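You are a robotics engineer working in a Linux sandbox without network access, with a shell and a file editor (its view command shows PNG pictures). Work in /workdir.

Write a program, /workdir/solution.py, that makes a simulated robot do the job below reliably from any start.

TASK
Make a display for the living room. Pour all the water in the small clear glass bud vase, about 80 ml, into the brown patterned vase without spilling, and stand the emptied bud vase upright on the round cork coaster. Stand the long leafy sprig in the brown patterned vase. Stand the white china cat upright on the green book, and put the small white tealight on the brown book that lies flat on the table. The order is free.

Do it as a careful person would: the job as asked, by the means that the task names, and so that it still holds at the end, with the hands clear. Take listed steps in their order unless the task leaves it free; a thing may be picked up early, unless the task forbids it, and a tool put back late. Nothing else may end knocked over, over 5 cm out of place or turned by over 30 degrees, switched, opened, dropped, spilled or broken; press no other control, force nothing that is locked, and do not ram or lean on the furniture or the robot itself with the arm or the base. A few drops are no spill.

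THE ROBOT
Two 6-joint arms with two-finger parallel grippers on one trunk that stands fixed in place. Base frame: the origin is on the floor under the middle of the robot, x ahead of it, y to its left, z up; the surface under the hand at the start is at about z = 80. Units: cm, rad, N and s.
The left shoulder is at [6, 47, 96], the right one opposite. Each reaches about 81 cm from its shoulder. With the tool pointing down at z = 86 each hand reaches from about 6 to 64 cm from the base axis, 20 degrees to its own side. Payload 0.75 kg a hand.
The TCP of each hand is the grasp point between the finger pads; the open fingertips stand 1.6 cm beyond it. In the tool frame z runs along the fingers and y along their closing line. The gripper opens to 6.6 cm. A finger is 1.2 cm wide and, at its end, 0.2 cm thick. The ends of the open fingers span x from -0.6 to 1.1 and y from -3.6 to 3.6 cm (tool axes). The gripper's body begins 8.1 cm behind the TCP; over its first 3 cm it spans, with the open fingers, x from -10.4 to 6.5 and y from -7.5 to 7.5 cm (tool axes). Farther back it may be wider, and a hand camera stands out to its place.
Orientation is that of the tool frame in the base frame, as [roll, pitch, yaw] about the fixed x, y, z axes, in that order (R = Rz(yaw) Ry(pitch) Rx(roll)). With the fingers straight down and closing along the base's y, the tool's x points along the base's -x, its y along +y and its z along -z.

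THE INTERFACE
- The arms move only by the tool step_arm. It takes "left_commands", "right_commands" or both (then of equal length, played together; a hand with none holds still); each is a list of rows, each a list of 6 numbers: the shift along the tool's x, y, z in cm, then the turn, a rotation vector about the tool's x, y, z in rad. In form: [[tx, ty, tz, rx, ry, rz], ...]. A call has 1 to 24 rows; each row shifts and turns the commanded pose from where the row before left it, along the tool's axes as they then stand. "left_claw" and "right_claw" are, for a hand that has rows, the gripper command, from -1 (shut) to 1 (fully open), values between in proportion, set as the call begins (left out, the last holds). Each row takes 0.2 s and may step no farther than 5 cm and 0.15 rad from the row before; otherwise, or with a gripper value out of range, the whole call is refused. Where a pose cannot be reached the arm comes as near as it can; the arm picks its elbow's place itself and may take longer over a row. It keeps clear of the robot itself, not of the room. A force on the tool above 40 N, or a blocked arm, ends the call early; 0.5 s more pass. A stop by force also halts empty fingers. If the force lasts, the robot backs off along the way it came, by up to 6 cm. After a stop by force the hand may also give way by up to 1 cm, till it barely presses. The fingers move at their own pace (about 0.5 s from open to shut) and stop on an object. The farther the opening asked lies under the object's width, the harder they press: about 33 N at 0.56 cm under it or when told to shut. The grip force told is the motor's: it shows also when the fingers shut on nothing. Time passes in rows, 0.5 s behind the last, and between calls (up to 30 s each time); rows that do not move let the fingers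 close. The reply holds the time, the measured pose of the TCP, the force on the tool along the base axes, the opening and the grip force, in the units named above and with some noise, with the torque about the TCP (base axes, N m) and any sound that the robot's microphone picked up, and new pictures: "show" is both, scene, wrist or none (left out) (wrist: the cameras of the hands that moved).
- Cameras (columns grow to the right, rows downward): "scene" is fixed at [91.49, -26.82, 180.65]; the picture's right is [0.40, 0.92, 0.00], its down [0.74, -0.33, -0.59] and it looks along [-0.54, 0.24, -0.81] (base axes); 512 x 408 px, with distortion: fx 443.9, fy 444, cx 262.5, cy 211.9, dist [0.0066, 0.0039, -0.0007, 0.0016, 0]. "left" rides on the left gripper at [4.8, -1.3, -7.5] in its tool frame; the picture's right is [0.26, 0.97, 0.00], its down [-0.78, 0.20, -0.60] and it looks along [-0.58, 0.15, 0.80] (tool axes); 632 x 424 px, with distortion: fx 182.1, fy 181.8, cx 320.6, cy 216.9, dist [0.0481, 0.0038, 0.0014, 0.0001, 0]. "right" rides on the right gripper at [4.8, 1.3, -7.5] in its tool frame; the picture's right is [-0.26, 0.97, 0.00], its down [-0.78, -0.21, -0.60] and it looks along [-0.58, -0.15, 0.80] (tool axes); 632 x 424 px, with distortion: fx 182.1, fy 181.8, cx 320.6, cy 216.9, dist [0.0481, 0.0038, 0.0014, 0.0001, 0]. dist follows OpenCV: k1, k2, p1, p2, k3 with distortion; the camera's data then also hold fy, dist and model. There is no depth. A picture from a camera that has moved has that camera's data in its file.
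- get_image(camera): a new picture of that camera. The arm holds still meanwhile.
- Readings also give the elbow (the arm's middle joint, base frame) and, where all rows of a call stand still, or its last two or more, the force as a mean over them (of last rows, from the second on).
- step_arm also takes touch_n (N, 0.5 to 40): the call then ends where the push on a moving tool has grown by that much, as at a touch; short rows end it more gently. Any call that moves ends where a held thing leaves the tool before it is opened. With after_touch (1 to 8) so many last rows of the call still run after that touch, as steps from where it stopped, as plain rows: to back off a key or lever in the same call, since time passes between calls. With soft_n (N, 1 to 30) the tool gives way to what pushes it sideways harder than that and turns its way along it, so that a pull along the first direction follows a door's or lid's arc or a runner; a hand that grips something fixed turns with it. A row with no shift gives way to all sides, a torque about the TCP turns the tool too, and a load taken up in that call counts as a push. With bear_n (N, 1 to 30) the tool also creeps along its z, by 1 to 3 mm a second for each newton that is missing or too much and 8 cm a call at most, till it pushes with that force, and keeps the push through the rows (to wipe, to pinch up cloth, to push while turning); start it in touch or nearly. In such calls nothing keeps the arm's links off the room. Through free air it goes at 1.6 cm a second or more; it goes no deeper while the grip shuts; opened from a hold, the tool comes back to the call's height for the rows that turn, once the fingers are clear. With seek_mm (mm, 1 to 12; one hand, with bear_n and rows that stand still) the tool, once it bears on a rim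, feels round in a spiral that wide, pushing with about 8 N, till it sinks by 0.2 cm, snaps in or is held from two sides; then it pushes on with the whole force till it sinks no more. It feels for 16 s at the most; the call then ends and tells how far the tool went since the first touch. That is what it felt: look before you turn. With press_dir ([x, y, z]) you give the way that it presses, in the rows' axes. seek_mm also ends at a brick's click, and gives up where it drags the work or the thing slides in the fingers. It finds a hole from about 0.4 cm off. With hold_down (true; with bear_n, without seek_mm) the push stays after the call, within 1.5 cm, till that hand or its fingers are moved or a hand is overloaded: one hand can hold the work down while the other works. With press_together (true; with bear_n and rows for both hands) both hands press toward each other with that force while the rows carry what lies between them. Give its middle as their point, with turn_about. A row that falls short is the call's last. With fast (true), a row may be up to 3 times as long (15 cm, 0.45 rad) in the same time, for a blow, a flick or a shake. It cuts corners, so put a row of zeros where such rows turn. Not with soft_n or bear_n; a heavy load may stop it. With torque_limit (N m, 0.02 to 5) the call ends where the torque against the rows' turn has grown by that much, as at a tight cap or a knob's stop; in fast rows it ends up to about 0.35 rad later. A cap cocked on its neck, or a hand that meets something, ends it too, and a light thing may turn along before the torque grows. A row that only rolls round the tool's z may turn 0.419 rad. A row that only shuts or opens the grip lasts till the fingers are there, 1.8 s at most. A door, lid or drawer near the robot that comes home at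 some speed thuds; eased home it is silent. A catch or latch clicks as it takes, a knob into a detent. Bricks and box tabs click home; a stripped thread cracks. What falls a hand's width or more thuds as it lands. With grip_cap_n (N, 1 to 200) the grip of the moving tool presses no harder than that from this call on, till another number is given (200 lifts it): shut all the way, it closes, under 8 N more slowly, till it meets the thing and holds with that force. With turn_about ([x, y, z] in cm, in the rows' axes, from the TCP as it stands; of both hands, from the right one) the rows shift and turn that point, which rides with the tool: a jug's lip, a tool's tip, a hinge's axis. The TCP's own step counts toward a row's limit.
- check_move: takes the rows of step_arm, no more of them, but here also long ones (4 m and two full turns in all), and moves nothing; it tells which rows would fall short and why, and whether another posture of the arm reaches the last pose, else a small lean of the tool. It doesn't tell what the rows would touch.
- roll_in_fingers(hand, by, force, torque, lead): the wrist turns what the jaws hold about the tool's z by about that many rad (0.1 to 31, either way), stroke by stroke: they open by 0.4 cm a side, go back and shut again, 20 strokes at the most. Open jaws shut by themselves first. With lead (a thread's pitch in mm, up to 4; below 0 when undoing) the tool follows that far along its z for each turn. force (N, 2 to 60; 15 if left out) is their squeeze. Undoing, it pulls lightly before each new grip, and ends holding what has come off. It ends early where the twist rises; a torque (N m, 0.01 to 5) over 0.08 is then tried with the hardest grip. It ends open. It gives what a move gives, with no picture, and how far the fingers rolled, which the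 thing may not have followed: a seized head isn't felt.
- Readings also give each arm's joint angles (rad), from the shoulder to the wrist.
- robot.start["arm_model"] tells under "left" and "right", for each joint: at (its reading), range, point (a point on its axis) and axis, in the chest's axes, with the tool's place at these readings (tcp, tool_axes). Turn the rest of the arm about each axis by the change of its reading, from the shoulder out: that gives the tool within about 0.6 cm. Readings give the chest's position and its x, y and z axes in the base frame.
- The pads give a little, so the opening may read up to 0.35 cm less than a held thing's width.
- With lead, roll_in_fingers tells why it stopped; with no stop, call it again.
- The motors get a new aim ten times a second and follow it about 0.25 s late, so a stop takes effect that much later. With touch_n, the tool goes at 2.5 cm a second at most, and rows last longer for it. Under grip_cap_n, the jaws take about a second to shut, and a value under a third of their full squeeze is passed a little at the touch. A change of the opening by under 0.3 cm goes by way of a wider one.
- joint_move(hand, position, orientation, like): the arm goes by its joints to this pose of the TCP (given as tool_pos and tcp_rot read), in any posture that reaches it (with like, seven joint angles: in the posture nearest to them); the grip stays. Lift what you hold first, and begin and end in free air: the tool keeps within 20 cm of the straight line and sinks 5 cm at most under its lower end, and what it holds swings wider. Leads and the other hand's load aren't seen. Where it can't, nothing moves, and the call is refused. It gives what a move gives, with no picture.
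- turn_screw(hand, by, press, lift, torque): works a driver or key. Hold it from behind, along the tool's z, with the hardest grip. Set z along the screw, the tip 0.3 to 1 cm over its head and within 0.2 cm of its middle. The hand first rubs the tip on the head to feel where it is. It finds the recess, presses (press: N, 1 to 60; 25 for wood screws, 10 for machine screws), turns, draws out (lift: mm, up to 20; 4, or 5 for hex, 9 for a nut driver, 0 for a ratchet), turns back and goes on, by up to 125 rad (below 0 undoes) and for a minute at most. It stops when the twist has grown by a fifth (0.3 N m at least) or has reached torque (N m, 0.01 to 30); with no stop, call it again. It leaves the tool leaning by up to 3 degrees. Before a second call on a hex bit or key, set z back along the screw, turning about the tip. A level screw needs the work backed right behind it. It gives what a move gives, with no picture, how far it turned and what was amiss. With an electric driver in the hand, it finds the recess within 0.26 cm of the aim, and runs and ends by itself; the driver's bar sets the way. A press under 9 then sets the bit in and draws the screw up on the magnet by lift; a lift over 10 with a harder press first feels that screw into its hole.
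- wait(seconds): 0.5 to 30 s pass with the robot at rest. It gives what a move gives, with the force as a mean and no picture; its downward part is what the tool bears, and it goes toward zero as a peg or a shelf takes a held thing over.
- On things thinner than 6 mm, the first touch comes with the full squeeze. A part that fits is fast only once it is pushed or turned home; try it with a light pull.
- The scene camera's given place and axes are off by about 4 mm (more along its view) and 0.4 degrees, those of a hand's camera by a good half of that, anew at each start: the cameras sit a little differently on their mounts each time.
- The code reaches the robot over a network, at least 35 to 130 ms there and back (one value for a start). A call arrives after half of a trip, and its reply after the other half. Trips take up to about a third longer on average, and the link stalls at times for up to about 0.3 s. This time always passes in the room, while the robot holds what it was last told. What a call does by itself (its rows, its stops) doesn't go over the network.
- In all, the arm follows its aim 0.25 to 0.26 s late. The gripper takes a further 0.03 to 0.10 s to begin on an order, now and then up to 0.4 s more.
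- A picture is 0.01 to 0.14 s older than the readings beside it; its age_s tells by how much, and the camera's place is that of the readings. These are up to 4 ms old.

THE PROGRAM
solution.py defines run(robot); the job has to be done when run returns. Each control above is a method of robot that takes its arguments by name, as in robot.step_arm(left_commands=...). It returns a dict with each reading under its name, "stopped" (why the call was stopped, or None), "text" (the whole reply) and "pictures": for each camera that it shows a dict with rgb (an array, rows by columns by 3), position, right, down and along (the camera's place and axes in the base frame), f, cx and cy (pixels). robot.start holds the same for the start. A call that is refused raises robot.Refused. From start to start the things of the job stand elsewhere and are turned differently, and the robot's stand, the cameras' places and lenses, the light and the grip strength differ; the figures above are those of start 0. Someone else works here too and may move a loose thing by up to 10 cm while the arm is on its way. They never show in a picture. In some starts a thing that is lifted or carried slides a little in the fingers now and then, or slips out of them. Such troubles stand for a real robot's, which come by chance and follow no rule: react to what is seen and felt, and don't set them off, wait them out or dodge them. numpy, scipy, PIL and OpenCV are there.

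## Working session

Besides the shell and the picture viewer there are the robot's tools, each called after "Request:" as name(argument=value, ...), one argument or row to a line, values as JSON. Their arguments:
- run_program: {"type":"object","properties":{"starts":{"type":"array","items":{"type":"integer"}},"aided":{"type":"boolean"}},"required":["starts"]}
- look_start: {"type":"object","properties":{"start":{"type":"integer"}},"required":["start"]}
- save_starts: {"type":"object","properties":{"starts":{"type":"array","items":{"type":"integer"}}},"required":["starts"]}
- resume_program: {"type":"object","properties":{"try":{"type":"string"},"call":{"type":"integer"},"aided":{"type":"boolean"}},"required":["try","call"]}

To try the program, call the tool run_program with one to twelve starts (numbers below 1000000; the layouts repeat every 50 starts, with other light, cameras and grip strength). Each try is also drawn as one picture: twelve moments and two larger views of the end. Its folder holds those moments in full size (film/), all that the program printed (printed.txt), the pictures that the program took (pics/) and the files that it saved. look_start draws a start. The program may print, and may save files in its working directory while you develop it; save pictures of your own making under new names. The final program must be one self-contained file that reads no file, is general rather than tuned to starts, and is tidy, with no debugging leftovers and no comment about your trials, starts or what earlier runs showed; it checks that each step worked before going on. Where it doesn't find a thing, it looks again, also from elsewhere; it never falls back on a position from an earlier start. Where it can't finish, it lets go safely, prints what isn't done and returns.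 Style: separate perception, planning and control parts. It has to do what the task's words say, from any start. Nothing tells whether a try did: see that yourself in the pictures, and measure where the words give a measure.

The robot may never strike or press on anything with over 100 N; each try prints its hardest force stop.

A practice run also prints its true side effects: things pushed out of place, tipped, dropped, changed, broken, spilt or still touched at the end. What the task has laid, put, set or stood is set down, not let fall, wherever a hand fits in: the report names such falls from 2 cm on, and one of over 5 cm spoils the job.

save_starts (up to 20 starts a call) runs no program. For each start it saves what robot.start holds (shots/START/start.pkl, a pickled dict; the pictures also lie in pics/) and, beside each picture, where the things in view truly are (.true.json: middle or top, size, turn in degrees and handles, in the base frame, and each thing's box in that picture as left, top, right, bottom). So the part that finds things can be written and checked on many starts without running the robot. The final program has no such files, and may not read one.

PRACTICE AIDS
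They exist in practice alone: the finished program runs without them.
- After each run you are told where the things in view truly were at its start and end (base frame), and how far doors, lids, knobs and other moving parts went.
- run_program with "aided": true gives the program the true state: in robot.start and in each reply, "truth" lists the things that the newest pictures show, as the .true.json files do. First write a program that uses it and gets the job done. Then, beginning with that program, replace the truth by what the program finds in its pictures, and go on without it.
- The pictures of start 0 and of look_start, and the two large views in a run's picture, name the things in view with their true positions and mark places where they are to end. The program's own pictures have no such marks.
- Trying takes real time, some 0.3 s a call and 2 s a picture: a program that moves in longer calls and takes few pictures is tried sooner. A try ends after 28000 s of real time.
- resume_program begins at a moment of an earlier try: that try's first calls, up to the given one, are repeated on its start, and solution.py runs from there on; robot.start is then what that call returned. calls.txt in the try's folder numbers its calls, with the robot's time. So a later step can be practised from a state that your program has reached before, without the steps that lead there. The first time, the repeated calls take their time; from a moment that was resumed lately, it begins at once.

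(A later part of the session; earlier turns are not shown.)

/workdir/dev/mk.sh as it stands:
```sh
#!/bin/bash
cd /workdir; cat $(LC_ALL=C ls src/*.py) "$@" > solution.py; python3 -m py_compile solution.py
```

```bash
cd /workdir && cat src/c_finding.py src/c_world.py
```

```text
# =====================================================================================
# Perception: finding a thing by matching its outline and colour in several pictures
# =====================================================================================

# Colours against that of the table's wood, as logs: brightness, red over green, green over blue.
COLOUR_WEIGHTS = np.array([0.25, 1.0, 1.0], np.float32)
TINTS = {name: COLOUR_WEIGHTS * np.array(tint, np.float32) for name, tint in {
    "white": (0.4, -0.24, -0.27), "china": (0.08, -0.2, -0.19), "paler": (0.2, -0.01, -0.1),
    "cork": (0.3, -0.01, 0.06), "shade": (-1.1, 0.06, 0.18), "leaf": (-0.45, -0.43, 0.18),
    "stem": (-0.5, -0.1, 0.05), "green book": (-0.15, -0.4, 0.0), "brown book": (-0.3, 0.13, 0.02)}.items()}
LEVELS = 5


def colours(rgb):
    red, green, blue = np.moveaxis(np.log(blur(rgb.astype(np.float32), 0.7) + 8), -1, 0)
    return np.stack([(red + green + blue) / 3, red - green, green - blue], -1) * COLOUR_WEIGHTS


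def wood_colour(views):
    """The colour that most of the table has in these pictures."""
    grid = level_grid((33, 62), (-26, 20), 1.0, TABLE)
    found = [sample(colours(view.rgb), view.project(grid))[sample(view.free, view.project(grid), False) > 0]
             for view in views]
    return np.median(np.concatenate(found), 0)


class Pyramid:
    """An image at several degrees of blur, laid side by side so that one look-up serves them all."""

    def __init__(self, image):
        levels = [image]
        for _ in range(LEVELS - 1):
            levels.append(cv2.pyrDown(levels[-1]))
        self.starts = np.r_[0, np.cumsum([level.shape[1] + 2 for level in levels[:-1]])]
        self.sheet = np.concatenate([cv2.copyMakeBorder(level, 0, len(image) - len(level), 0, 2, cv2.BORDER_REPLICATE)
                                     for level in levels], 1)

    def sample(self, pixels, spread):
        level = np.clip(np.log2(spread / 0.9), 0, LEVELS - 1).astype(int)
        scaled = pixels / 2.0**level[..., None]
        scaled[..., 0] += self.starts[level]
        return sample(self.sheet, scaled)


def prepare(view, wood):
    """Give a view its pyramids: of the colours, and of the direction of lines as a doubled angle."""
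    image = colours(view.rgb) - wood
    gy, gx = np.gradient(image * np.float32([4, 0.7, 0.7]), axis=(0, 1))
    strength = (gx * gx + gy * gy).sum(-1, keepdims=True) + 0.02**2
    lines = np.stack([(gx * gx - gy * gy).sum(-1), 2 * (gx * gy).sum(-1)], -1) / strength
    view.pyramids = Pyramid(image), Pyramid(blur(lines, 0.7))
    return view


@dataclass
class Marks:
    """Where a thing should show in a picture, in its own axes.

    With a tint and tangents they are edges that have the tint on their left; with only a tint,
    spots of that colour; with only tangents, lines of any colour.
    """

    tint: str
    points: np.ndarray
    tangents: np.ndarray = None
    weights: np.ndarray = 1.0


def circle(tint, height, radius, count, weight=1.0):
    outward = heading(np.linspace(0, 2 * np.pi, count, endpoint=False))
    return Marks(tint, radius * outward + height * UP, np.cross(UP, outward), weight / count)


def disc(tint, height, radius, weight=1.0):
    return Marks(tint, rings(np.array([[height, radius / 2], [height, radius]]), 5), None, weight / 10)


def polyline(tint, corners, spacing, weight=1.0):
    steps = np.diff(corners, axis=0)
    gone = np.r_[0, np.cumsum(norm(steps))]
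    at = np.arange(spacing / 2, gone[-1], spacing)
    piece = np.searchsorted(gone, at) - 1
    tangents = unit(steps)[piece]
    return Marks(tint, corners[piece] + (at - gone[piece])[:, None] * tangents, tangents, weight / len(at))


def profile_outline(profile, eyes, spacing, weight=1.0):
    """The two flanks of a round thing as seen from each eye."""
    heights = np.arange(profile[0, 0] + spacing / 2, profile[-1, 0], spacing)
    radii = np.interp(heights, *profile.T)
    slopes = np.gradient(radii, heights)
    cosines = (radii - slopes * (heights - eyes[:, 2:])) / np.maximum(norm(eyes[:, :2]), 1e-3)[:, None]
    angles = np.arccos(np.clip(cosines, -1, 1))
    outward = heading(bearing(eyes)[:, None] + np.concatenate([angles, -angles], 1))
    heights, radii, slopes, cosines = (np.tile(v, 2) for v in (heights, radii, slopes, cosines))
    points = radii[:, None] * outward + heights[:, None] * UP
    tangents = unit(np.cross(outward - slopes[:, None] * UP, points - eyes[:, None]))
    return Marks(None, points, tangents, weight / len(heights) * np.sqrt(np.clip(1 - cosines**2, 0, 1)))


def balls_outline(tint, balls, eye, weight=1.0):
    """The outline of a cluster of balls as seen from one eye."""
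    centres, radii = balls[:, None, :3], balls[:, None, 3:]
    rays = unit(centres - eye)
    across = unit(np.cross(rays, [0.3, 0.1, 0.95]))
    angles = np.linspace(0, 2 * np.pi, 14, endpoint=False)[:, None]
    outward = np.cos(angles) * across + np.sin(angles) * np.cross(rays, across)
    points = (centres + radii * outward).reshape(-1, 3)
    gaps = norm(np.cross(unit(points - eye)[:, None], balls[:, :3] - eye)) - balls[:, 3]
    own = np.repeat(np.arange(len(balls)), len(angles))
    gaps[np.arange(len(points)), own] = 0
    keep = gaps.min(1) > -0.02
    tangents, lengths = np.cross(outward, rays).reshape(-1, 3)[keep], balls[own[keep], 3]
    return Marks(tint, points[keep], tangents, weight * lengths / lengths.sum())


def stem_outline(tint, eye, width, weight=1.0):
    """Both sides of the bare stem, and the lack of them beyond its end."""
    along = np.r_[np.arange(-2.75, 3, 0.5), np.arange(3.5, BARE_STEM, 1.0)]
    across = unit(np.cross(UP, eye))
    weights = np.where(along < 0, -0.5, 1.0) * weight / (2 * len(along))
    return Marks(tint, np.concatenate([along[:, None] * UP + side * width * across for side in (1, -1)]),
                 np.repeat([UP, -UP], len(along), 0), np.tile(weights, 2))


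def anchor(name, pose):
    """The spot, on what a thing rests on, over which its gist lies."""
    if toppled(name, pose):
        points = pose.place(surface(name))
        return at_height(points.mean(0), points[:, 2].min())
    return pose.place(LEAVES.mean(0))[0] - STEM_HEIGHT * UP if name == "sprig" else pose.position


def gist(name, eyes, blur_size):
    """Marks that show a thing from afar and do not depend on how it is turned."""
    if name == "bud vase":
        return [profile_outline(BUD, eyes, 1.5), circle(None, *BUD[-1], 8, 0.6), circle(None, *BUD[1], 10, 0.4)]
    if name == "vase":
        return [circle("shade", VASE[-1, 0], VASE_MOUTH, 10, 0.5), disc("shade", VASE[-1, 0], 1.2, 0.5)]
    if name == "cat":
        return [Marks("white", np.linspace(3.5, 9, 6)[:, None] * UP, None, 1 / 6)]
    if name == "sprig":
        return [disc("leaf", 0.5, 2.2)]
    if name in BOOKS:
        return [disc(name, BOOK[2], 6.5)]
    tint, (height, radius) = "white" if name == "tealight" else "cork", ROUND[name][-1]
    return [circle(tint, height, radius, 10, 0.6), disc(tint, height, 0.6 * radius, 0.4)]


def sketch(name, eyes, blur_size):
    """Marks that are quick to rate and tell roughly how a thing lies."""
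    if name == "cat":
        return [Marks("china", CAT[:, :3], None, 1 / len(CAT))]
    return [profile_outline(ROUND[name], eyes, 1.2)]


def outline(name, eyes, blur_size):
    """All the marks of a thing; `eyes` are the camera's places in its axes, one for each pose tried."""
    eye = eyes.mean(0)
    if name == "bud vase":
        wall = BUD - [0, GLASS_WALL / 2]
        return [profile_outline(wall, eyes, 0.5), circle(None, *BUD[-1], 16, 0.4), circle(None, *wall[1], 24, 0.2)]
    if name == "vase":
        return [circle("shade", VASE[-1, 0], VASE_MOUTH, 24, 0.7), disc("shade", VASE[-1, 0], 1.2, 0.2),
                profile_outline(VASE, eyes, 0.8, 0.6)]
    if name == "cat":
        edges = balls_outline("paler", CAT, eye, 0.45)
        return [edges, replace(edges, tint=None), Marks("china", CAT[::3, :3], None, 0.1 / len(CAT[::3]))]
    if name == "sprig":
        # The leaves pass for a flat shape only from their broad side and not from too near.
        facing = min(1.0, 2 * abs(unit(eye - LEAVES.mean(0))[1])) * min(1.0, norm(eye - LEAVES).min() / 15)**2
        return [stem_outline("stem", eye, np.hypot(STEM_RADIUS, 0.8 * blur_size), 0.45),
                stem_outline(None, eye, STEM_RADIUS, 0.25),
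                polyline("leaf", LEAVES if eye[1] < 0 else LEAVES[::-1], 0.7, 0.4 * facing),
                Marks("leaf", 0.5 * (LEAVES + LEAVES.mean(0)), None, 0.1 * facing / len(LEAVES))]
    if name in BOOKS:
        corners = BOOK * [[0.5, 0.5, 1], [-0.5, 0.5, 1], [-0.5, -0.5, 1], [0.5, -0.5, 1], [0.5, 0.5, 1]]
        return [polyline(name, corners, 1.5, 0.45), polyline(None, corners, 1.5, 0.45), disc(name, BOOK[2], 6.5, 0.1)]
    if name == "tealight":
        return [circle("white", *TEALIGHT[-1], 24, 0.75), disc("white", *TEALIGHT[-1] * [1, 0.6], 0.25)]
    return [circle("cork", *COASTER[-1], 24, 0.45), circle(None, *COASTER[-1], 24, 0.45),
            disc("cork", *COASTER[-1] * [1, 0.6], 0.1)]


def evidence(view, horizon, marks, poses, tolerance):
    """For each pose: how much one picture speaks for the marks, and how much of them it shows."""
    points = poses.place(marks.points)
    pixels, size = view.project(points), view.pixel_size(points)
    spread = np.maximum(tolerance / size, 1.2)
    distance = norm(points - view.position)
    weights = marks.weights / (1 + (size / 0.25)**2)
    tones, lines = view.pyramids
    if marks.tangents is None:
        tint = TINTS[marks.tint]
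        value = 1.2 * np.exp(-1.7 * ((tones.sample(pixels, spread) - tint)**2).sum(-1) / (tint @ tint)) - 0.2
        probes = [pixels]
    else:
        along = unit(view.project(poses.place(marks.points + 0.05 * marks.tangents)) - pixels)
        left = along[..., ::-1] * [1, -1]
        probes = [pixels + spread[..., None] * left, pixels - spread[..., None] * left]
        if marks.tint is None:
            doubled = np.stack([left[..., 0]**2 - left[..., 1]**2, 2 * left[..., 0] * left[..., 1]], -1)
            value = (lines.sample(pixels, spread) * doubled).sum(-1)
        else:
            tint, step = TINTS[marks.tint], tones.sample(probes[0], spread) - tones.sample(probes[1], spread)
            value = step @ unit(tint) / np.sqrt((step**2).sum(-1) + 0.4 * (tint @ tint))
    for probe in probes:
        weights = weights * (sample(horizon, probe, False) > distance)
    return (weights * value).sum(-1), np.maximum(weights, 0).sum(-1)


@dataclass
class Sighting:
    """A thing's likeliest pose; `score` is near 1 for a perfect match, `shown` counts whole good views of it."""

    pose: Pose
    score: float
    shown: float


class Matcher:
    """Rates poses of one thing against some pictures, in which other things may hide it."""

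    def __init__(self, name, views, others):
        self.name, self.views = name, views
        self.horizons = [view.horizon.copy() for view in views]
        for view, horizon in zip(views, self.horizons):
            for other, pose in others.items():
                if other != name and (other in ("vase", "cat", "sprig") or (other, name) == ("bud vase", "coaster")):
                    view.hide(horizon, pose.place(LEAVES if other == "sprig" else surface(other)), 1)

    def rate(self, poses, tolerance, marks_of=outline):
        """Score and `shown` for many poses, which may be off by about `tolerance`."""
        total, shown = np.zeros((2, len(poses.position)))
        for view, horizon in zip(self.views, self.horizons):
            eyes = poses.inverse().place(view.position)[:, 0]
            blur_size = max(tolerance, 1.2 * view.pixel_size(poses.position.mean(0)))
            for marks in marks_of(self.name, eyes, blur_size):
                found = evidence(view, horizon, marks, poses, tolerance)
                total, shown = total + found[0], shown + found[1]
        return total / (shown + 0.15), shown

    def climb(self, vary, start, pull, tolerances=(0.5, 0.25, 0.12, 0.06)):
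        """Climb to the best pose. `vary` makes poses from rows of numbers, each about a shift in cm.

        `pull` holds the numbers near their start where the pictures say little about them.
        """
        moves = np.stack(combinations(*[[0, -1, 1]] * len(start)), -1)
        moves, values = moves[np.abs(moves).sum(1) <= 2], np.array(start, float)
        for tolerance in tolerances:
            for _ in range(6):
                tried = values + 0.7 * tolerance * moves
                scores, shown = self.rate(vary(tried), max(tolerance, 0.1))
                best = np.argmax(scores - (pull * (tried - start)**2).sum(1))
                values = tried[best]
                if best == 0:
                    break
        return Sighting(vary(values[None])[0], scores[best], shown[best])

    def resting(self, pose, pull=0.0):
        """Refine the pose of a thing that rests on something level; a toppled one may also roll and tip."""
        own = surface(self.name)
        points = pose.place(own)
        pivot = points.mean(0)
        lever = norm((points - pivot)[:, :2]).mean()

        def vary(rows):
            x, y, yaw, roll, pitch = np.pad(rows, [(0, 0), (0, 5 - rows.shape[1])]).T
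            spin = from_rotvec(np.c_[roll, pitch, yaw] / lever)
            poses = Pose(pivot + np.c_[x, y, 0 * x] + spin @ (pose.position - pivot), spin @ pose.axes)
            return poses.shifted((points[:, 2].min() - poses.place(own)[..., 2].min(1))[:, None] * UP)

        return self.climb(vary, np.zeros(5 if toppled(self.name, pose) else 2 if self.name in ROUND else 3), pull)

    def held(self, pose, tool, widest):
        """Refine the pose of a held thing, which may have slid along its axis and swung by `widest` in the jaws."""
        lever, stiffness = (15.0, 0.15) if self.name == "sprig" else (8.0, 0.03)
        pivot, closing, along = tool.place(PAD)[0], tool.axes[:, 1], pose.axes[:, 2]
        ways = np.array([unit(np.cross(closing, along)), closing, along])

        def vary(rows):
            tip = from_rotvec(rows[:, 3:] @ ways[:2] / lever)
            return Pose(pivot, tip) * pose.shifted(rows[:, :3] @ ways - pivot)

        pull, steps = np.array([0.08, 0.08, 0.015, stiffness, 0.015]), round(widest * lever)
        groups = [np.stack(combinations([0], [0], np.arange(-4.5, 1.6, 0.75), [0], [swung]), -1)
                  for swung in range(-steps, steps + 1)]
        seeds, fits = np.concatenate(groups), np.concatenate([self.rate(vary(group), 0.5)[0] for group in groups])
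        seed = seeds[(fits - np.minimum(0.05, 0.1 * (pull * seeds**2).sum(1))).argmax()]
        kept = self.climb(vary, 0 * seed, pull)
        slid = self.climb(vary, seed, pull) if seed.any() else kept
        return slid if slid.score > kept.score + 0.03 else kept

    def guesses(self, spot):
        """Poses that put the thing's gist near a spot, in groups that are turned alike."""
        if self.name in ROUND:
            reach, step, yaws = 0.6, 0.6, [0.0]
        elif self.name in BOOKS:
            reach, step, yaws = 3.0, 1.0, degrees(0, 180, 7.5)
        elif self.name == "cat":
            reach, step, yaws = 1.6, 0.8, degrees(0, 360, 20)
        else:
            reach, step, yaws = 2.4, 0.8, degrees(0, 360, 5)
        spots = spot + level_grid((-reach, reach + 0.1), (-reach, reach + 0.1), step, 0).reshape(-1, 3)
        groups = [standing(spots, yaw) for yaw in yaws]
        if self.name == "sprig":
            lying = Pose(np.array([0, LEAVES[:, 2].mean(), STEM_HEIGHT]), turn(0, np.pi / 2))
            return [group * lying for group in groups]
        return groups

    def search(self, spots, enough, like=None):
        """The best match at the likeliest few of some spots, or at any of them if turned `like` a known pose."""
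        scores = self.rate(standing(spots), 0.6, gist)[0]
        sightings = []
        if like is not None:
            shifted = Pose(spots + (like.position - anchor(self.name, like)), np.tile(like.axes, (len(spots), 1, 1)))
            sightings.append(self.resting(shifted[self.rate(shifted, 0.6)[0].argmax()]))
        for _ in range(6 if like is None else 3):
            spot = spots[scores.argmax()]
            fits, group = max(((self.rate(group, 0.6)[0], group) for group in self.guesses(spot)),
                              key=lambda rated: rated[0].max())
            pose = group[fits.argmax()]
            sides_up = [pose, pose * standing(np.zeros(3), np.pi)] if self.name == "sprig" else [pose]
            sightings += [self.resting(start) for start in sides_up]
            best = max(sightings, key=lambda sighting: sighting.score)
            scores[norm(spots - spot) < (8 if self.name in BOOKS + ("sprig",) else 3)] = -1
            if best.score >= enough or scores.max() < 0.5 * best.score:
                break
        return best

    def search_fallen(self, spots):
        """The best match for a thing that lies on its side at one of some spots."""
        groups = [standing(spots, yaw) * lying for lying in lying_poses(self.name) for yaw in degrees(0, 360, 15)]
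        starts = [group[self.rate(group, 0.7, sketch)[0].argmax()] for group in groups]
        starts.sort(key=lambda start: -self.rate(start[None], 0.7)[0][0])
        return max((self.resting(start) for start in starts[:6]), key=lambda sighting: sighting.score)


# =====================================================================================
# Perception: what is known of the things
# =====================================================================================

# The score from which a match counts as the thing near where it was, in the order in which they are looked for.
FOUND = {"vase": 0.38, "green book": 0.42, "brown book": 0.36, "cat": 0.28, "tealight": 0.5, "coaster": 0.36,
         "sprig": 0.34, "bud vase": 0.3}
# The score from which it counts anywhere on the table.
SURE = {"vase": 0.45, "green book": 0.53, "brown book": 0.42, "cat": 0.38, "tealight": 0.6, "coaster": 0.46,
        "sprig": 0.44, "bud vase": 0.3}
# The score from which a match counts as the thing lying on its side.
FALLEN = {"vase": 0.31, "cat": 0.34, "bud vase": 0.3}
# The share of the first score which is enough just where the thing is expected.
FAINT = 0.6
WATER_LINE = 0.39
LEAVES_SEEN = 0.18
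NEARBY = 13.0
WORK_AREA = (24.0, 72.0), (-56.0, 52.0)
GOALS = {"cat": "green book", "tealight": "brown book", "bud vase": "coaster"}


@dataclass
class Load:
    """A thing in the fingers: its pose in tool axes, and the pose from which it was picked up."""

    name: str
    pose: Pose
    origin: Pose


class World:
    """Where the things rest, how the held ones sit in the fingers, and which ones have gone missing."""

    def __init__(self, calibration):
        self.calibration = calibration
        self.things, self.loads, self.missing = {}, {}, set(FOUND)
        self.woods, self.bare, self.planted = {}, None, False

    def learn(self, views):
        """Take in the first pictures of the table: its colour, its bare places and the things on it."""
        self.woods = {source: wood_colour([view for view in views if view.source == source])
                      for source in ("scene",) + SIDES}
        self.bare = self.bare_spots(views)
        for name in FOUND:
            self.search(name, views)

    def holder(self, name):
        return next((side for side, load in self.loads.items() if load.name == name), None)

    def tool(self, side, joints):
        return Pose(*self.calibration.chains[side].forward(joints[side]))

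    def pose_of(self, name, joints):
        side = self.holder(name)
        return self.things[name] if side is None else self.tool(side, joints) * self.loads[side].pose

    def matcher(self, name, views):
        for view in views:
            if view.pyramids is None:
                prepare(view, self.woods[view.source])
        held = {load.name: self.pose_of(load.name, views[-1].joints) for load in self.loads.values()}
        return Matcher(name, views, {**self.things, **held})

    def top_of(self, name):
        """The middle of the upper side of a book, the coaster or the vase."""
        return self.things[name].position + (BOOK[2] if name in BOOKS else ROUND[name][-1, 0]) * UP

    def over(self, support, points, margin=0.0):
        """Which of the points lie over a book or the coaster, by a margin."""
        local = self.things[support].inverse().place(points)[:, :2]
        if support in BOOKS:
            return np.all(np.abs(local) < BOOK[:2] / 2 - margin, 1)
        return norm(local) < ROUND[support][-1, 1] - margin

    def levels(self, name, points):
        """The height at which a thing would rest under each of the points."""
        levels = np.full(len(points), TABLE)
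        for support in () if name in GOALS.values() else GOALS.values():
            if support in self.things and support not in self.missing:
                levels[self.over(support, points)] = self.top_of(support)[2]
        return levels

    def spots(self, name, reach):
        """Places where a thing could rest within reach of where it was, or anywhere if that isn't known."""
        spots = level_grid(*WORK_AREA, 1.5 if name in BOOKS else 0.8, TABLE).reshape(-1, 3)
        if name in self.things and np.isfinite(reach):
            distances = norm((spots - anchor(name, self.things[name]))[:, :2])
            spots = spots[distances < distances.min() + reach]
        for other, room in () if name in GOALS.values() else (("vase", 6.0), ("cat", 3.0), ("tealight", 3.0)):
            if other != name and other in self.things and other not in self.missing:
                spots = spots[norm((spots - anchor(other, self.things[other]))[:, :2]) > room]
        spots[:, 2] = self.levels(name, spots)
        return spots

    def search(self, name, views, reach=np.inf):
        """Look for a missing thing; tell whether it was found."""
        like = self.things[name] if np.isfinite(reach) else None
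        sighting = self.matcher(name, views).search(self.spots(name, reach), SURE[name], like)
        needed = (SURE if like is None else FOUND)[name]
        if name in FALLEN and like is not None and sighting.score < SURE[name]:
            fallen = self.matcher(name, views).search_fallen(self.spots(name, reach))
            if fallen.score >= max(FALLEN[name], sighting.score + 0.05):
                sighting, needed = fallen, FALLEN[name]
        if sighting.score >= needed:
            self.things[name] = sighting.pose
            self.missing.discard(name)
        return name not in self.missing

    def follow(self, name, views, measure):
        """Check that a resting thing is still there, else find it nearby. With `measure`, refine its pose."""
        matcher, plain, faint = self.matcher(name, views), FOUND[name], FAINT * FOUND[name]
        here = matcher.resting(self.things[name], pull=0.08)
        if here.score < (plain + 0.08 if measure else faint) and here.shown > 0.3:
            there = matcher.search(self.spots(name, NEARBY), SURE[name], self.things[name])
            if there.score > max(plain, here.score + 0.12) and there.shown > 0.3:
                here, measure = there, True
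            elif here.score < faint:
                self.missing.add(name)
        if here.score >= plain:
            self.missing.discard(name)
        if measure and here.score >= faint and here.shown > 0.3:
            self.things[name] = here.pose

    def follow_load(self, side, views):
        """Measure how a held thing sits in the fingers."""
        load, tool = self.loads[side], self.tool(side, views[-1].joints)
        widest = 1.8 if toppled(load.name, load.origin) else 0.6 if load.name == "sprig" else 0.25
        sighting = self.matcher(load.name, views).held(tool * load.pose, tool, widest)
        if sighting.score >= FAINT * FOUND[load.name]:
            load.pose = tool.inverse() * sighting.pose
            self.missing.discard(load.name)
        else:
            self.missing.add(load.name)

    def observe(self, views, focus):
        """Check everything against new pictures, measure the things in `focus`, and tell how far any has moved."""
        before = {**self.things, **{load.name: load.pose for load in self.loads.values()}}
        for side, load in self.loads.items():
            if load.name in focus:
                self.follow_load(side, views)
        for name in self.things:
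            self.follow(name, views, name in focus)
        after = {**self.things, **{load.name: load.pose for load in self.loads.values()}}
        return max(apart(name, before[name], after[name]) for name in before)

    def drop(self, side, joints):
        """Note that a load has left the fingers: it is missing, somewhere under the hand."""
        name, origin = self.loads[side].name, self.loads[side].origin
        pose = self.pose_of(name, joints)
        del self.loads[side]
        if self.holder(name) is None:
            middle = surface(name).mean(0)
            fallen = origin.shifted((pose.place(middle) - origin.place(middle))[0] * [1, 1, 0])
            spot = anchor(name, fallen)
            self.things[name] = fallen.shifted((self.levels(name, spot[None])[0] - spot[2]) * UP)
            self.missing.add(name)
            if name == "sprig":
                self.planted = norm((pose.position - self.things["vase"].position)[:2]) < 5

    def lies(self, name):
        return name in self.things and toppled(name, self.things[name])

    def at_goal(self, name):
        """Whether a thing was last seen upright, well within the thing that it belongs on."""
        if name not in self.things or GOALS[name] not in self.things or name in self.missing or self.lies(name):
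            return False
        foot = self.things[name].position
        return bool(self.over(GOALS[name], foot, 3.0)[0]) and abs(foot[2] - self.top_of(GOALS[name])[2]) < 0.3

    def water_line(self, views):
        """How plainly the pictures show a water level in the held bud vase."""
        pose = self.pose_of("bud vase", views[-1].joints)
        levels = standing(pose.place(np.arange(2.0, 4.5, 0.15)[:, None] * UP))
        ring = circle(None, 0.0, BUD[:, 1].max() - 2 * GLASS_WALL, 32)
        return self.matcher("bud vase", views).rate(levels, 0.15, lambda *_: [ring])[0].max()

    def stem_in_vase(self, joints):
        """Whether the held sprig's stem passes through the vase's mouth."""
        mouth = self.pose_of("sprig", joints).inverse().place(self.top_of("vase"))[0]
        return norm(mouth[:2]) < VASE_MOUTH

    def leaves_over_vase(self, views):
        """How plainly two pictures agree that the sprig's leaves stand out of the vase."""
        middle = self.top_of("vase") + (LEAVES[:, 2].mean() - VASE_DEPTH) * UP
        spots = standing(level_grid(*(middle[:2, None] + [-5.6, 5.7]), 0.5, middle[2]).reshape(-1, 3))
        column = Marks("leaf", np.linspace(-3, 3, 7)[:, None] * UP, None, 1 / 7)
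        scores = [self.matcher("sprig", [view]).rate(spots, 0.4, lambda *_: [column])[0] for view in views]
        return np.sort(scores, 0)[-min(2, len(views))].max()

    def bare_spots(self, views):
        """Places on the table where the pictures show nothing but wood, away from its edges."""
        grid = level_grid(*WORK_AREA, 1.0, TABLE)
        wood = np.zeros(grid.shape[:2], np.uint8)
        for view in views:
            pixels = view.project(grid)
            tone = sample(colours(view.rgb) - self.woods[view.source], pixels)
            wood += (norm(tone) < 0.09) & (sample(view.free, pixels, False) > 0)
        roomy = cv2.erode((wood > 0).astype(np.uint8), np.ones((9, 9), np.uint8), borderValue=0)
        return grid[::2, ::2][roomy[::2, ::2] > 0]
```

```bash
cd /workdir && cat src/b_camera.py
```

```text
# =====================================================================================
# Perception: pictures and calibration
# =====================================================================================

# Cross-sections of one finger in tool axes: z, the least and greatest x, and the thickness.
FINGER = np.array([[1.6, -0.1, 0.9, 0.2], [0.0, -0.6, 1.3, 0.8], [-4.0, -1.9, 2.25, 2.1],
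                   [-4.8, -2.2, 2.95, 2.6], [-6.0, -2.5, 2.95, 2.8], [-7.0, -2.5, 2.3, 2.8]])
FAR = 1000.0


class View:
    """A picture with its camera: `source` is "scene" or the side of the hand that carries it."""

    def __init__(self, source, picture, readings):
        self.source = source
        self.rgb = picture["rgb"]
        self.size = np.array(self.rgb.shape[1::-1])
        self.matrix = np.array([[picture["f"], 0, picture["cx"]],
                                [0, picture.get("fy", picture["f"]), picture["cy"]], [0, 0, 1.0]])
        self.dist = np.array(picture.get("dist", np.zeros(5)), float)
        u, _, vt = np.linalg.svd(np.array([picture["right"], picture["down"], picture["along"]], float).T)
        self.position, self.axes = np.array(picture["position"], float), u @ vt
        self.told = self.position, self.axes
        self.joints = {s: from_reading(s, readings[s + "_joint angles"]) for s in SIDES}
        self.openings = {s: readings[s + "_opening"] for s in SIDES}
        if source != "scene":
            self.tool = NOMINAL[source].forward(self.joints[source])
        self.horizon = self.free = self.pyramids = None

    def depth(self, points):
        return (np.asarray(points, float) - self.position) @ self.axes[:, 2]

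    def project(self, points):
        local = (np.asarray(points, float) - self.position) @ self.axes
        z = np.maximum(local[..., 2], 1e-3)
        x, y = np.clip(local[..., 0] / z, -4, 4), np.clip(local[..., 1] / z, -4, 4)
        k1, k2, p1, p2, k3 = self.dist
        r2 = x * x + y * y
        gain = 1 + r2 * (k1 + r2 * (k2 + r2 * k3))
        u = x * gain + 2 * p1 * x * y + p2 * (r2 + 2 * x * x)
        v = y * gain + p1 * (r2 + 2 * y * y) + 2 * p2 * x * y
        pixels = np.stack([u, v], -1) * np.diag(self.matrix)[:2] + self.matrix[:2, 2]
        return np.where(local[..., 2:] > 1e-3, pixels, -1e4)

    def pixel_size(self, points):
        """How many cm a pixel spans at these points, across the line of sight."""
        distance = norm(np.asarray(points, float) - self.position)
        return np.sqrt(distance * np.maximum(self.depth(points), 1e-3)) / self.matrix[0, 0]

    def hide(self, horizon, corners, margin=3):
        """Enter a convex body into `horizon`, which holds for each pixel how far one can see."""
        corners = corners[self.depth(corners) > 0.05]
        if len(corners) >= 3:
            hull = cv2.convexHull(np.rint(self.project(corners)).astype(np.int32))
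            mask = cv2.fillConvexPoly(np.zeros(horizon.shape, np.uint8), hull, 1)
            cv2.polylines(mask, [hull], True, 1, 2 * margin)
            np.minimum(horizon, np.float32(norm(corners - self.position).min()), out=horizon, where=mask > 0)

    def mask_robot(self, chains):
        """Mark the pixels that the robot's own arms and fingers cover."""
        self.horizon = np.full(self.rgb.shape[:2], FAR, np.float32)
        for side, chain in chains.items():
            position, axes = chain.forward(self.joints[side])
            for piece in finger_pieces(self.openings[side]):
                self.hide(self.horizon, position + piece @ axes.T)
            if side == self.source:
                self.horizon[self.horizon < 20] = 0
            else:
                for pose, box in arm_boxes(chain, self.joints[side]):
                    self.hide(self.horizon, pose.place(box_points(box)))
        self.free = (self.horizon == FAR).astype(np.uint8)


def sample(image, pixels, smooth=True):
    """The image's values at any array of pixel positions; zero outside of it."""
    flat = np.asarray(pixels, np.float32).reshape(-1, 2)
    padded = np.concatenate([flat, np.zeros((-len(flat) % 512, 2), np.float32)]).reshape(-1, 512, 2)
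    values = cv2.remap(image, padded, None, cv2.INTER_LINEAR if smooth else cv2.INTER_NEAREST)
    return values.reshape((-1,) + image.shape[2:])[:len(flat)].reshape(np.shape(pixels)[:-1] + image.shape[2:])


def blur(image, sigma):
    return cv2.GaussianBlur(image, (0, 0), sigma)


def masked_blur(image, mask, sigma):
    weight = blur(mask, sigma) + 1e-4
    if image.ndim == 3:
        return blur(image * mask[..., None], sigma) / weight[..., None]
    return blur(image * mask, sigma) / weight


def level_grid(x_range, y_range, step, z):
    x, y = np.meshgrid(np.arange(*x_range, step), np.arange(*y_range, step), indexing="ij")
    return np.stack([x, y, np.full_like(x, z)], -1)


class Calibration:
    """The errors of the joint readings and of the camera mounts, found by bundle adjustment.

    Parameters: shift and turn of the scene camera; then for each arm the errors of its chain
    and the shift and turn of its camera in tool axes.
    """

    ARM_SPREAD = np.r_[0.02, 0.007, 0.007, [0.05] * 3, [0.15] * 3, [0.005] * 2, [0.2] * 3, [0.003] * 3]
    SPREAD = np.r_[[0.6] * 3, [0.008] * 3, ARM_SPREAD, ARM_SPREAD]
    OWN = {"scene": slice(0, 6), "right": slice(6, 23), "left": slice(23, 40)}

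    def __init__(self):
        self.values = np.zeros(len(self.SPREAD))

    @property
    def chains(self):
        return {side: Chain(side, self.values[self.OWN[side]]) for side in SIDES}

    def camera_pose(self, view, values):
        position, axes = view.told
        own = values[self.OWN[view.source]]
        if view.source == "scene":
            return position + own[:3], from_rotvec(own[3:]) @ axes
        tcp, tool = Chain(view.source, own).forward(view.joints[view.source])
        read_tcp, read_tool = view.tool
        return (tcp + tool @ (read_tool.T @ (position - read_tcp) + own[11:14]),
                tool @ from_rotvec(own[14:]) @ read_tool.T @ axes)

    def correct(self, view):
        view.position, view.axes = self.camera_pose(view, self.values)
        view.mask_robot(self.chains)
        return view

    def fit(self, views):
        """Refine the parameters on pictures of the table; tell whether they now agree."""
        for step, search, tolerance in ((0.4, 16, 3.0), (0.2, 6, 1.0)):
            for view in views:
                self.correct(view)
            points, bare, sightings = track_texture(views, step, search)
            if len(points) < 30:
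                return False
            agreeing = self.adjust(views, points, bare, *sightings, tolerance)
        for view in views:
            self.correct(view)
        sources = np.array([view.source for view in views])[sightings[0]]
        return all(agreeing[sources == s].sum() >= 60 and agreeing[sources == s].mean() > 0.55 for s in SIDES)

    def pose_jacobian(self, views):
        poses = [self.camera_pose(view, self.values) for view in views]
        jacobian = np.zeros((len(views), 6, len(self.values)))
        for n, (view, (position, axes)) in enumerate(zip(views, poses)):
            for k in range(len(self.values))[self.OWN[view.source]]:
                moved, turned = self.camera_pose(view, self.values + 1e-5 * np.eye(len(self.values))[k])
                jacobian[n, :, k] = np.r_[moved - position, to_rotvec(turned @ axes.T)] / 1e-5
        return np.array([p for p, _ in poses]), np.array([a for _, a in poses]), jacobian

    def adjust(self, views, points, bare, view_of, point_of, rays, whiten, tolerance, rounds=14):
        """Robust Gauss-Newton over the parameters and the tracked points; `bare` ones lie on the table."""
        count = len(self.values)
        for k in range(rounds):
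            positions, axes, pose_jacobian = self.pose_jacobian(views)
            ray = np.einsum("nab,nb->na", axes[view_of], rays)
            slope = ray[:, :2] / ray[:, 2:]
            reach = ray * ((points[point_of, 2] - positions[view_of, 2]) / ray[:, 2])[:, None]
            error = np.einsum("nab,nb->na", whiten, (positions[view_of] + reach - points[point_of])[:, :2])
            motion = np.concatenate([np.tile(np.eye(3), (len(ray), 1, 1)), np.cross(reach[:, None], np.eye(3))], 2)
            by_value = whiten @ (motion[:, :2] - slope[..., None] * motion[:, 2:]) @ pose_jacobian[view_of]
            by_point = whiten @ np.concatenate([np.tile(-np.eye(2), (len(ray), 1, 1)), slope[..., None]], 2)
            scale = tolerance * max(1.5, 10 * 0.7**k)
            weight = (1 + (error**2).sum(1) / scale**2) ** (-1.0 if k < rounds // 2 else -2.0)

            weighted = by_point.transpose(0, 2, 1) * weight[:, None, None]
            point_hessian = np.tile(0.05 * np.eye(3), (len(points), 1, 1))
            point_gradient, coupling = np.zeros((len(points), 3)), np.zeros((len(points), 3, count))
            np.add.at(point_hessian, point_of, weighted @ by_point)
            np.add.at(point_gradient, point_of, np.einsum("nab,nb->na", weighted, error))
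            np.add.at(coupling, point_of, weighted @ by_value)
            height = points[:, 2] - TABLE
            band = tolerance * max(0.1, 0.6 * 0.75**k)
            pull = 0.02 + bare * 0.5 / band**2 / (1 + (height / np.where(height > 0, band, 3 * band))**2)**2
            point_hessian[:, 2, 2] += pull
            point_gradient[:, 2] += pull * height

            solved = np.linalg.solve(point_hessian, np.concatenate([coupling, point_gradient[..., None]], 2))
            flat = (by_value * weight[:, None, None]).reshape(-1, count).T
            reduced = coupling.reshape(-1, count).T @ solved.reshape(-1, count + 1)
            hessian = flat @ by_value.reshape(-1, count) - reduced[:, :-1] + np.diag(self.SPREAD**-2.0)
            gradient = flat @ error.ravel() - reduced[:, -1] + self.values / self.SPREAD**2
            change = -np.linalg.solve(hessian, gradient)
            self.values = self.values + change
            points = points - solved[..., -1] - solved[..., :-1] @ change
        return weight > 0.3


def table_texture(view, grid):
    """A picture laid onto the table: its fine detail, the cm that a pixel spans (inf: unseen), where it is bare."""
    pixels = view.project(grid)
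    slant = norm(grid - view.position) / abs(view.position[2] - TABLE)
    footprint = view.pixel_size(grid) * slant
    seen = (sample(view.free, pixels, False) * (footprint < 0.7) * (slant < 3)).astype(np.float32)
    image = sample(np.log(view.rgb.astype(np.float32) + 12), pixels)
    detail = masked_blur(image, seen, 1.0) - masked_blur(image, seen, 4.0)
    grey = detail.mean(-1, keepdims=True)
    hue = blur(image - image.mean(-1, keepdims=True), 1.0)
    usual = np.median(hue[seen > 0], 0) if seen.any() else 0
    bare = (norm(hue - usual) < 0.13) & (np.abs(grey[..., 0]) < 0.12)
    return (grey + 1.5 * (detail - grey)) * seen[..., None], np.where(seen > 0, footprint, np.inf), bare


def track_texture(views, step, search, half=9):
    """Match patches of the table between views.

    Gives the patches' places and, for each sighting, the view, the patch, the ray in camera
    axes and a matrix that weighs an error by how sharply the patch shows it.
    """
    grid = level_grid((22, 95), (-66, 60), step, TABLE)
    textures, footprints, bareness = zip(*(table_texture(view, grid) for view in views))
    kernel = np.ones((2 * half + 5,) * 2, np.uint8)
    footprints = np.array([np.where(cv2.erode(np.isfinite(f).astype(np.uint8), kernel, borderValue=0), f, np.inf)
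                           for f in footprints])
    sharpest = footprints.argmin(0)
    tensor = np.zeros(grid.shape[:2] + (3,), np.float32)
    for k, texture in enumerate(textures):
        gx, gy = np.gradient(texture, axis=(0, 1))
        products = np.stack([(gx * gx).sum(-1), (gx * gy).sum(-1), (gy * gy).sum(-1)], -1)
        tensor[sharpest == k] = cv2.blur(products, (2 * half + 1,) * 2)[sharpest == k]
    a, b, c = np.moveaxis(tensor, -1, 0)
    cornerness = ((a + c) / 2 - np.hypot((a - c) / 2, b)) * (np.isfinite(footprints).sum(0) >= 3)
    padded = [cv2.copyMakeBorder(t, *[search] * 4, cv2.BORDER_CONSTANT) for t in textures]

    points, bare, sightings, cell = [], [], [], int(2.8 / step)
    for top, left in np.ndindex(grid.shape[0] // cell, grid.shape[1] // cell):
        block = cornerness[top * cell:(top + 1) * cell, left * cell:(left + 1) * cell]
        if block.max() <= 0:
            continue
        i, j = np.add(np.unravel_index(block.argmax(), block.shape), (top * cell, left * cell))
        patch = textures[sharpest[i, j]][i - half:i + half + 1, j - half:j + half + 1]
        found = [(sharpest[i, j], np.zeros(2), 0.98)]
        for k in np.flatnonzero(np.isfinite(footprints[:, i, j])):
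            if k != sharpest[i, j]:
                window = padded[k][i - half:i + half + 2 * search + 1, j - half:j + half + 2 * search + 1]
                shift, likeness = best_match(window, patch)
                if likeness > 0.65:
                    found.append((k, shift * step, likeness))
        if len(found) < 3:
            continue
        strength, directions = np.linalg.eigh(np.array([[a[i, j], b[i, j]], [b[i, j], c[i, j]]]) / (a + c)[i, j])
        whiten = (directions * np.sqrt(np.abs(np.where(strength < 0.12, 0.1 * strength, strength)))).T
        for k, shift, likeness in found:
            noise = 0.03 + 0.1 * footprints[k, i, j] + 0.15 * (1 - likeness)
            ray = (grid[i, j] + np.r_[shift, 0] - views[k].position) @ views[k].axes
            sightings.append((k, len(points), ray, whiten / noise))
        points.append(grid[i, j])
        bare.append(bareness[sharpest[i, j]][i - half:i + half + 1, j - half:j + half + 1].mean() > 0.98)
    return np.array(points), np.array(bare), [np.array(column) for column in zip(*sightings)]


def best_match(window, patch):
    """Where a patch fits best, from the window's middle and to a fraction of a pixel, and how well."""
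    score = cv2.matchTemplate(window, patch, cv2.TM_CCOEFF_NORMED)
    _, peak, _, (j, i) = cv2.minMaxLoc(score)
    if not (0 < i < score.shape[0] - 1 and 0 < j < score.shape[1] - 1):
        return np.zeros(2), 0.0
    s = score[i - 1:i + 2, j - 1:j + 2]
    cross = (s[2, 2] + s[0, 0] - s[2, 0] - s[0, 2]) / 4
    curvature = [[2 * peak - s[2, 1] - s[0, 1] + 1e-3, -cross], [-cross, 2 * peak - s[1, 2] - s[1, 0] + 1e-3]]
    fraction = np.linalg.lstsq(curvature, [(s[2, 1] - s[0, 1]) / 2, (s[1, 2] - s[1, 0]) / 2], rcond=None)[0]
    return np.array([i, j]) - np.array(score.shape) // 2 + np.clip(fraction, -1, 1), peak
```

```bash
cd /workdir && rm -rf src_old7 && cp -r src src_old7 && dev/mk.sh && wc solution.py && tail -14 solution.py && grep -n "truth\|open(\|pickle\|import " solution.py; awk 'length>120' solution.py | wc -l; python3 -m pyflakes solution.py 2>&1 | head
```

```text
  2404  14011 117290 solution.py
        self.attempt(self.park)


def run(robot):
    job = Job(robot)
    if job.attempt(job.survey) or job.attempt(job.survey):
        job.attempt(job.work)
    job.finish()
    for text in job.undone():
        print(f"Not done: {text}.")
    if job.spilt:
        print("Not done: pour without spilling; the vase that held the water fell over.")
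    for name in job.world.missing:
        print(f"Not seen at the end: the {name}.")
9:from dataclasses import dataclass, replace
11:import cv2
12:import numpy as np
13:from scipy.spatial.transform import Rotation
0
python3.13: No module named pyflakes
```

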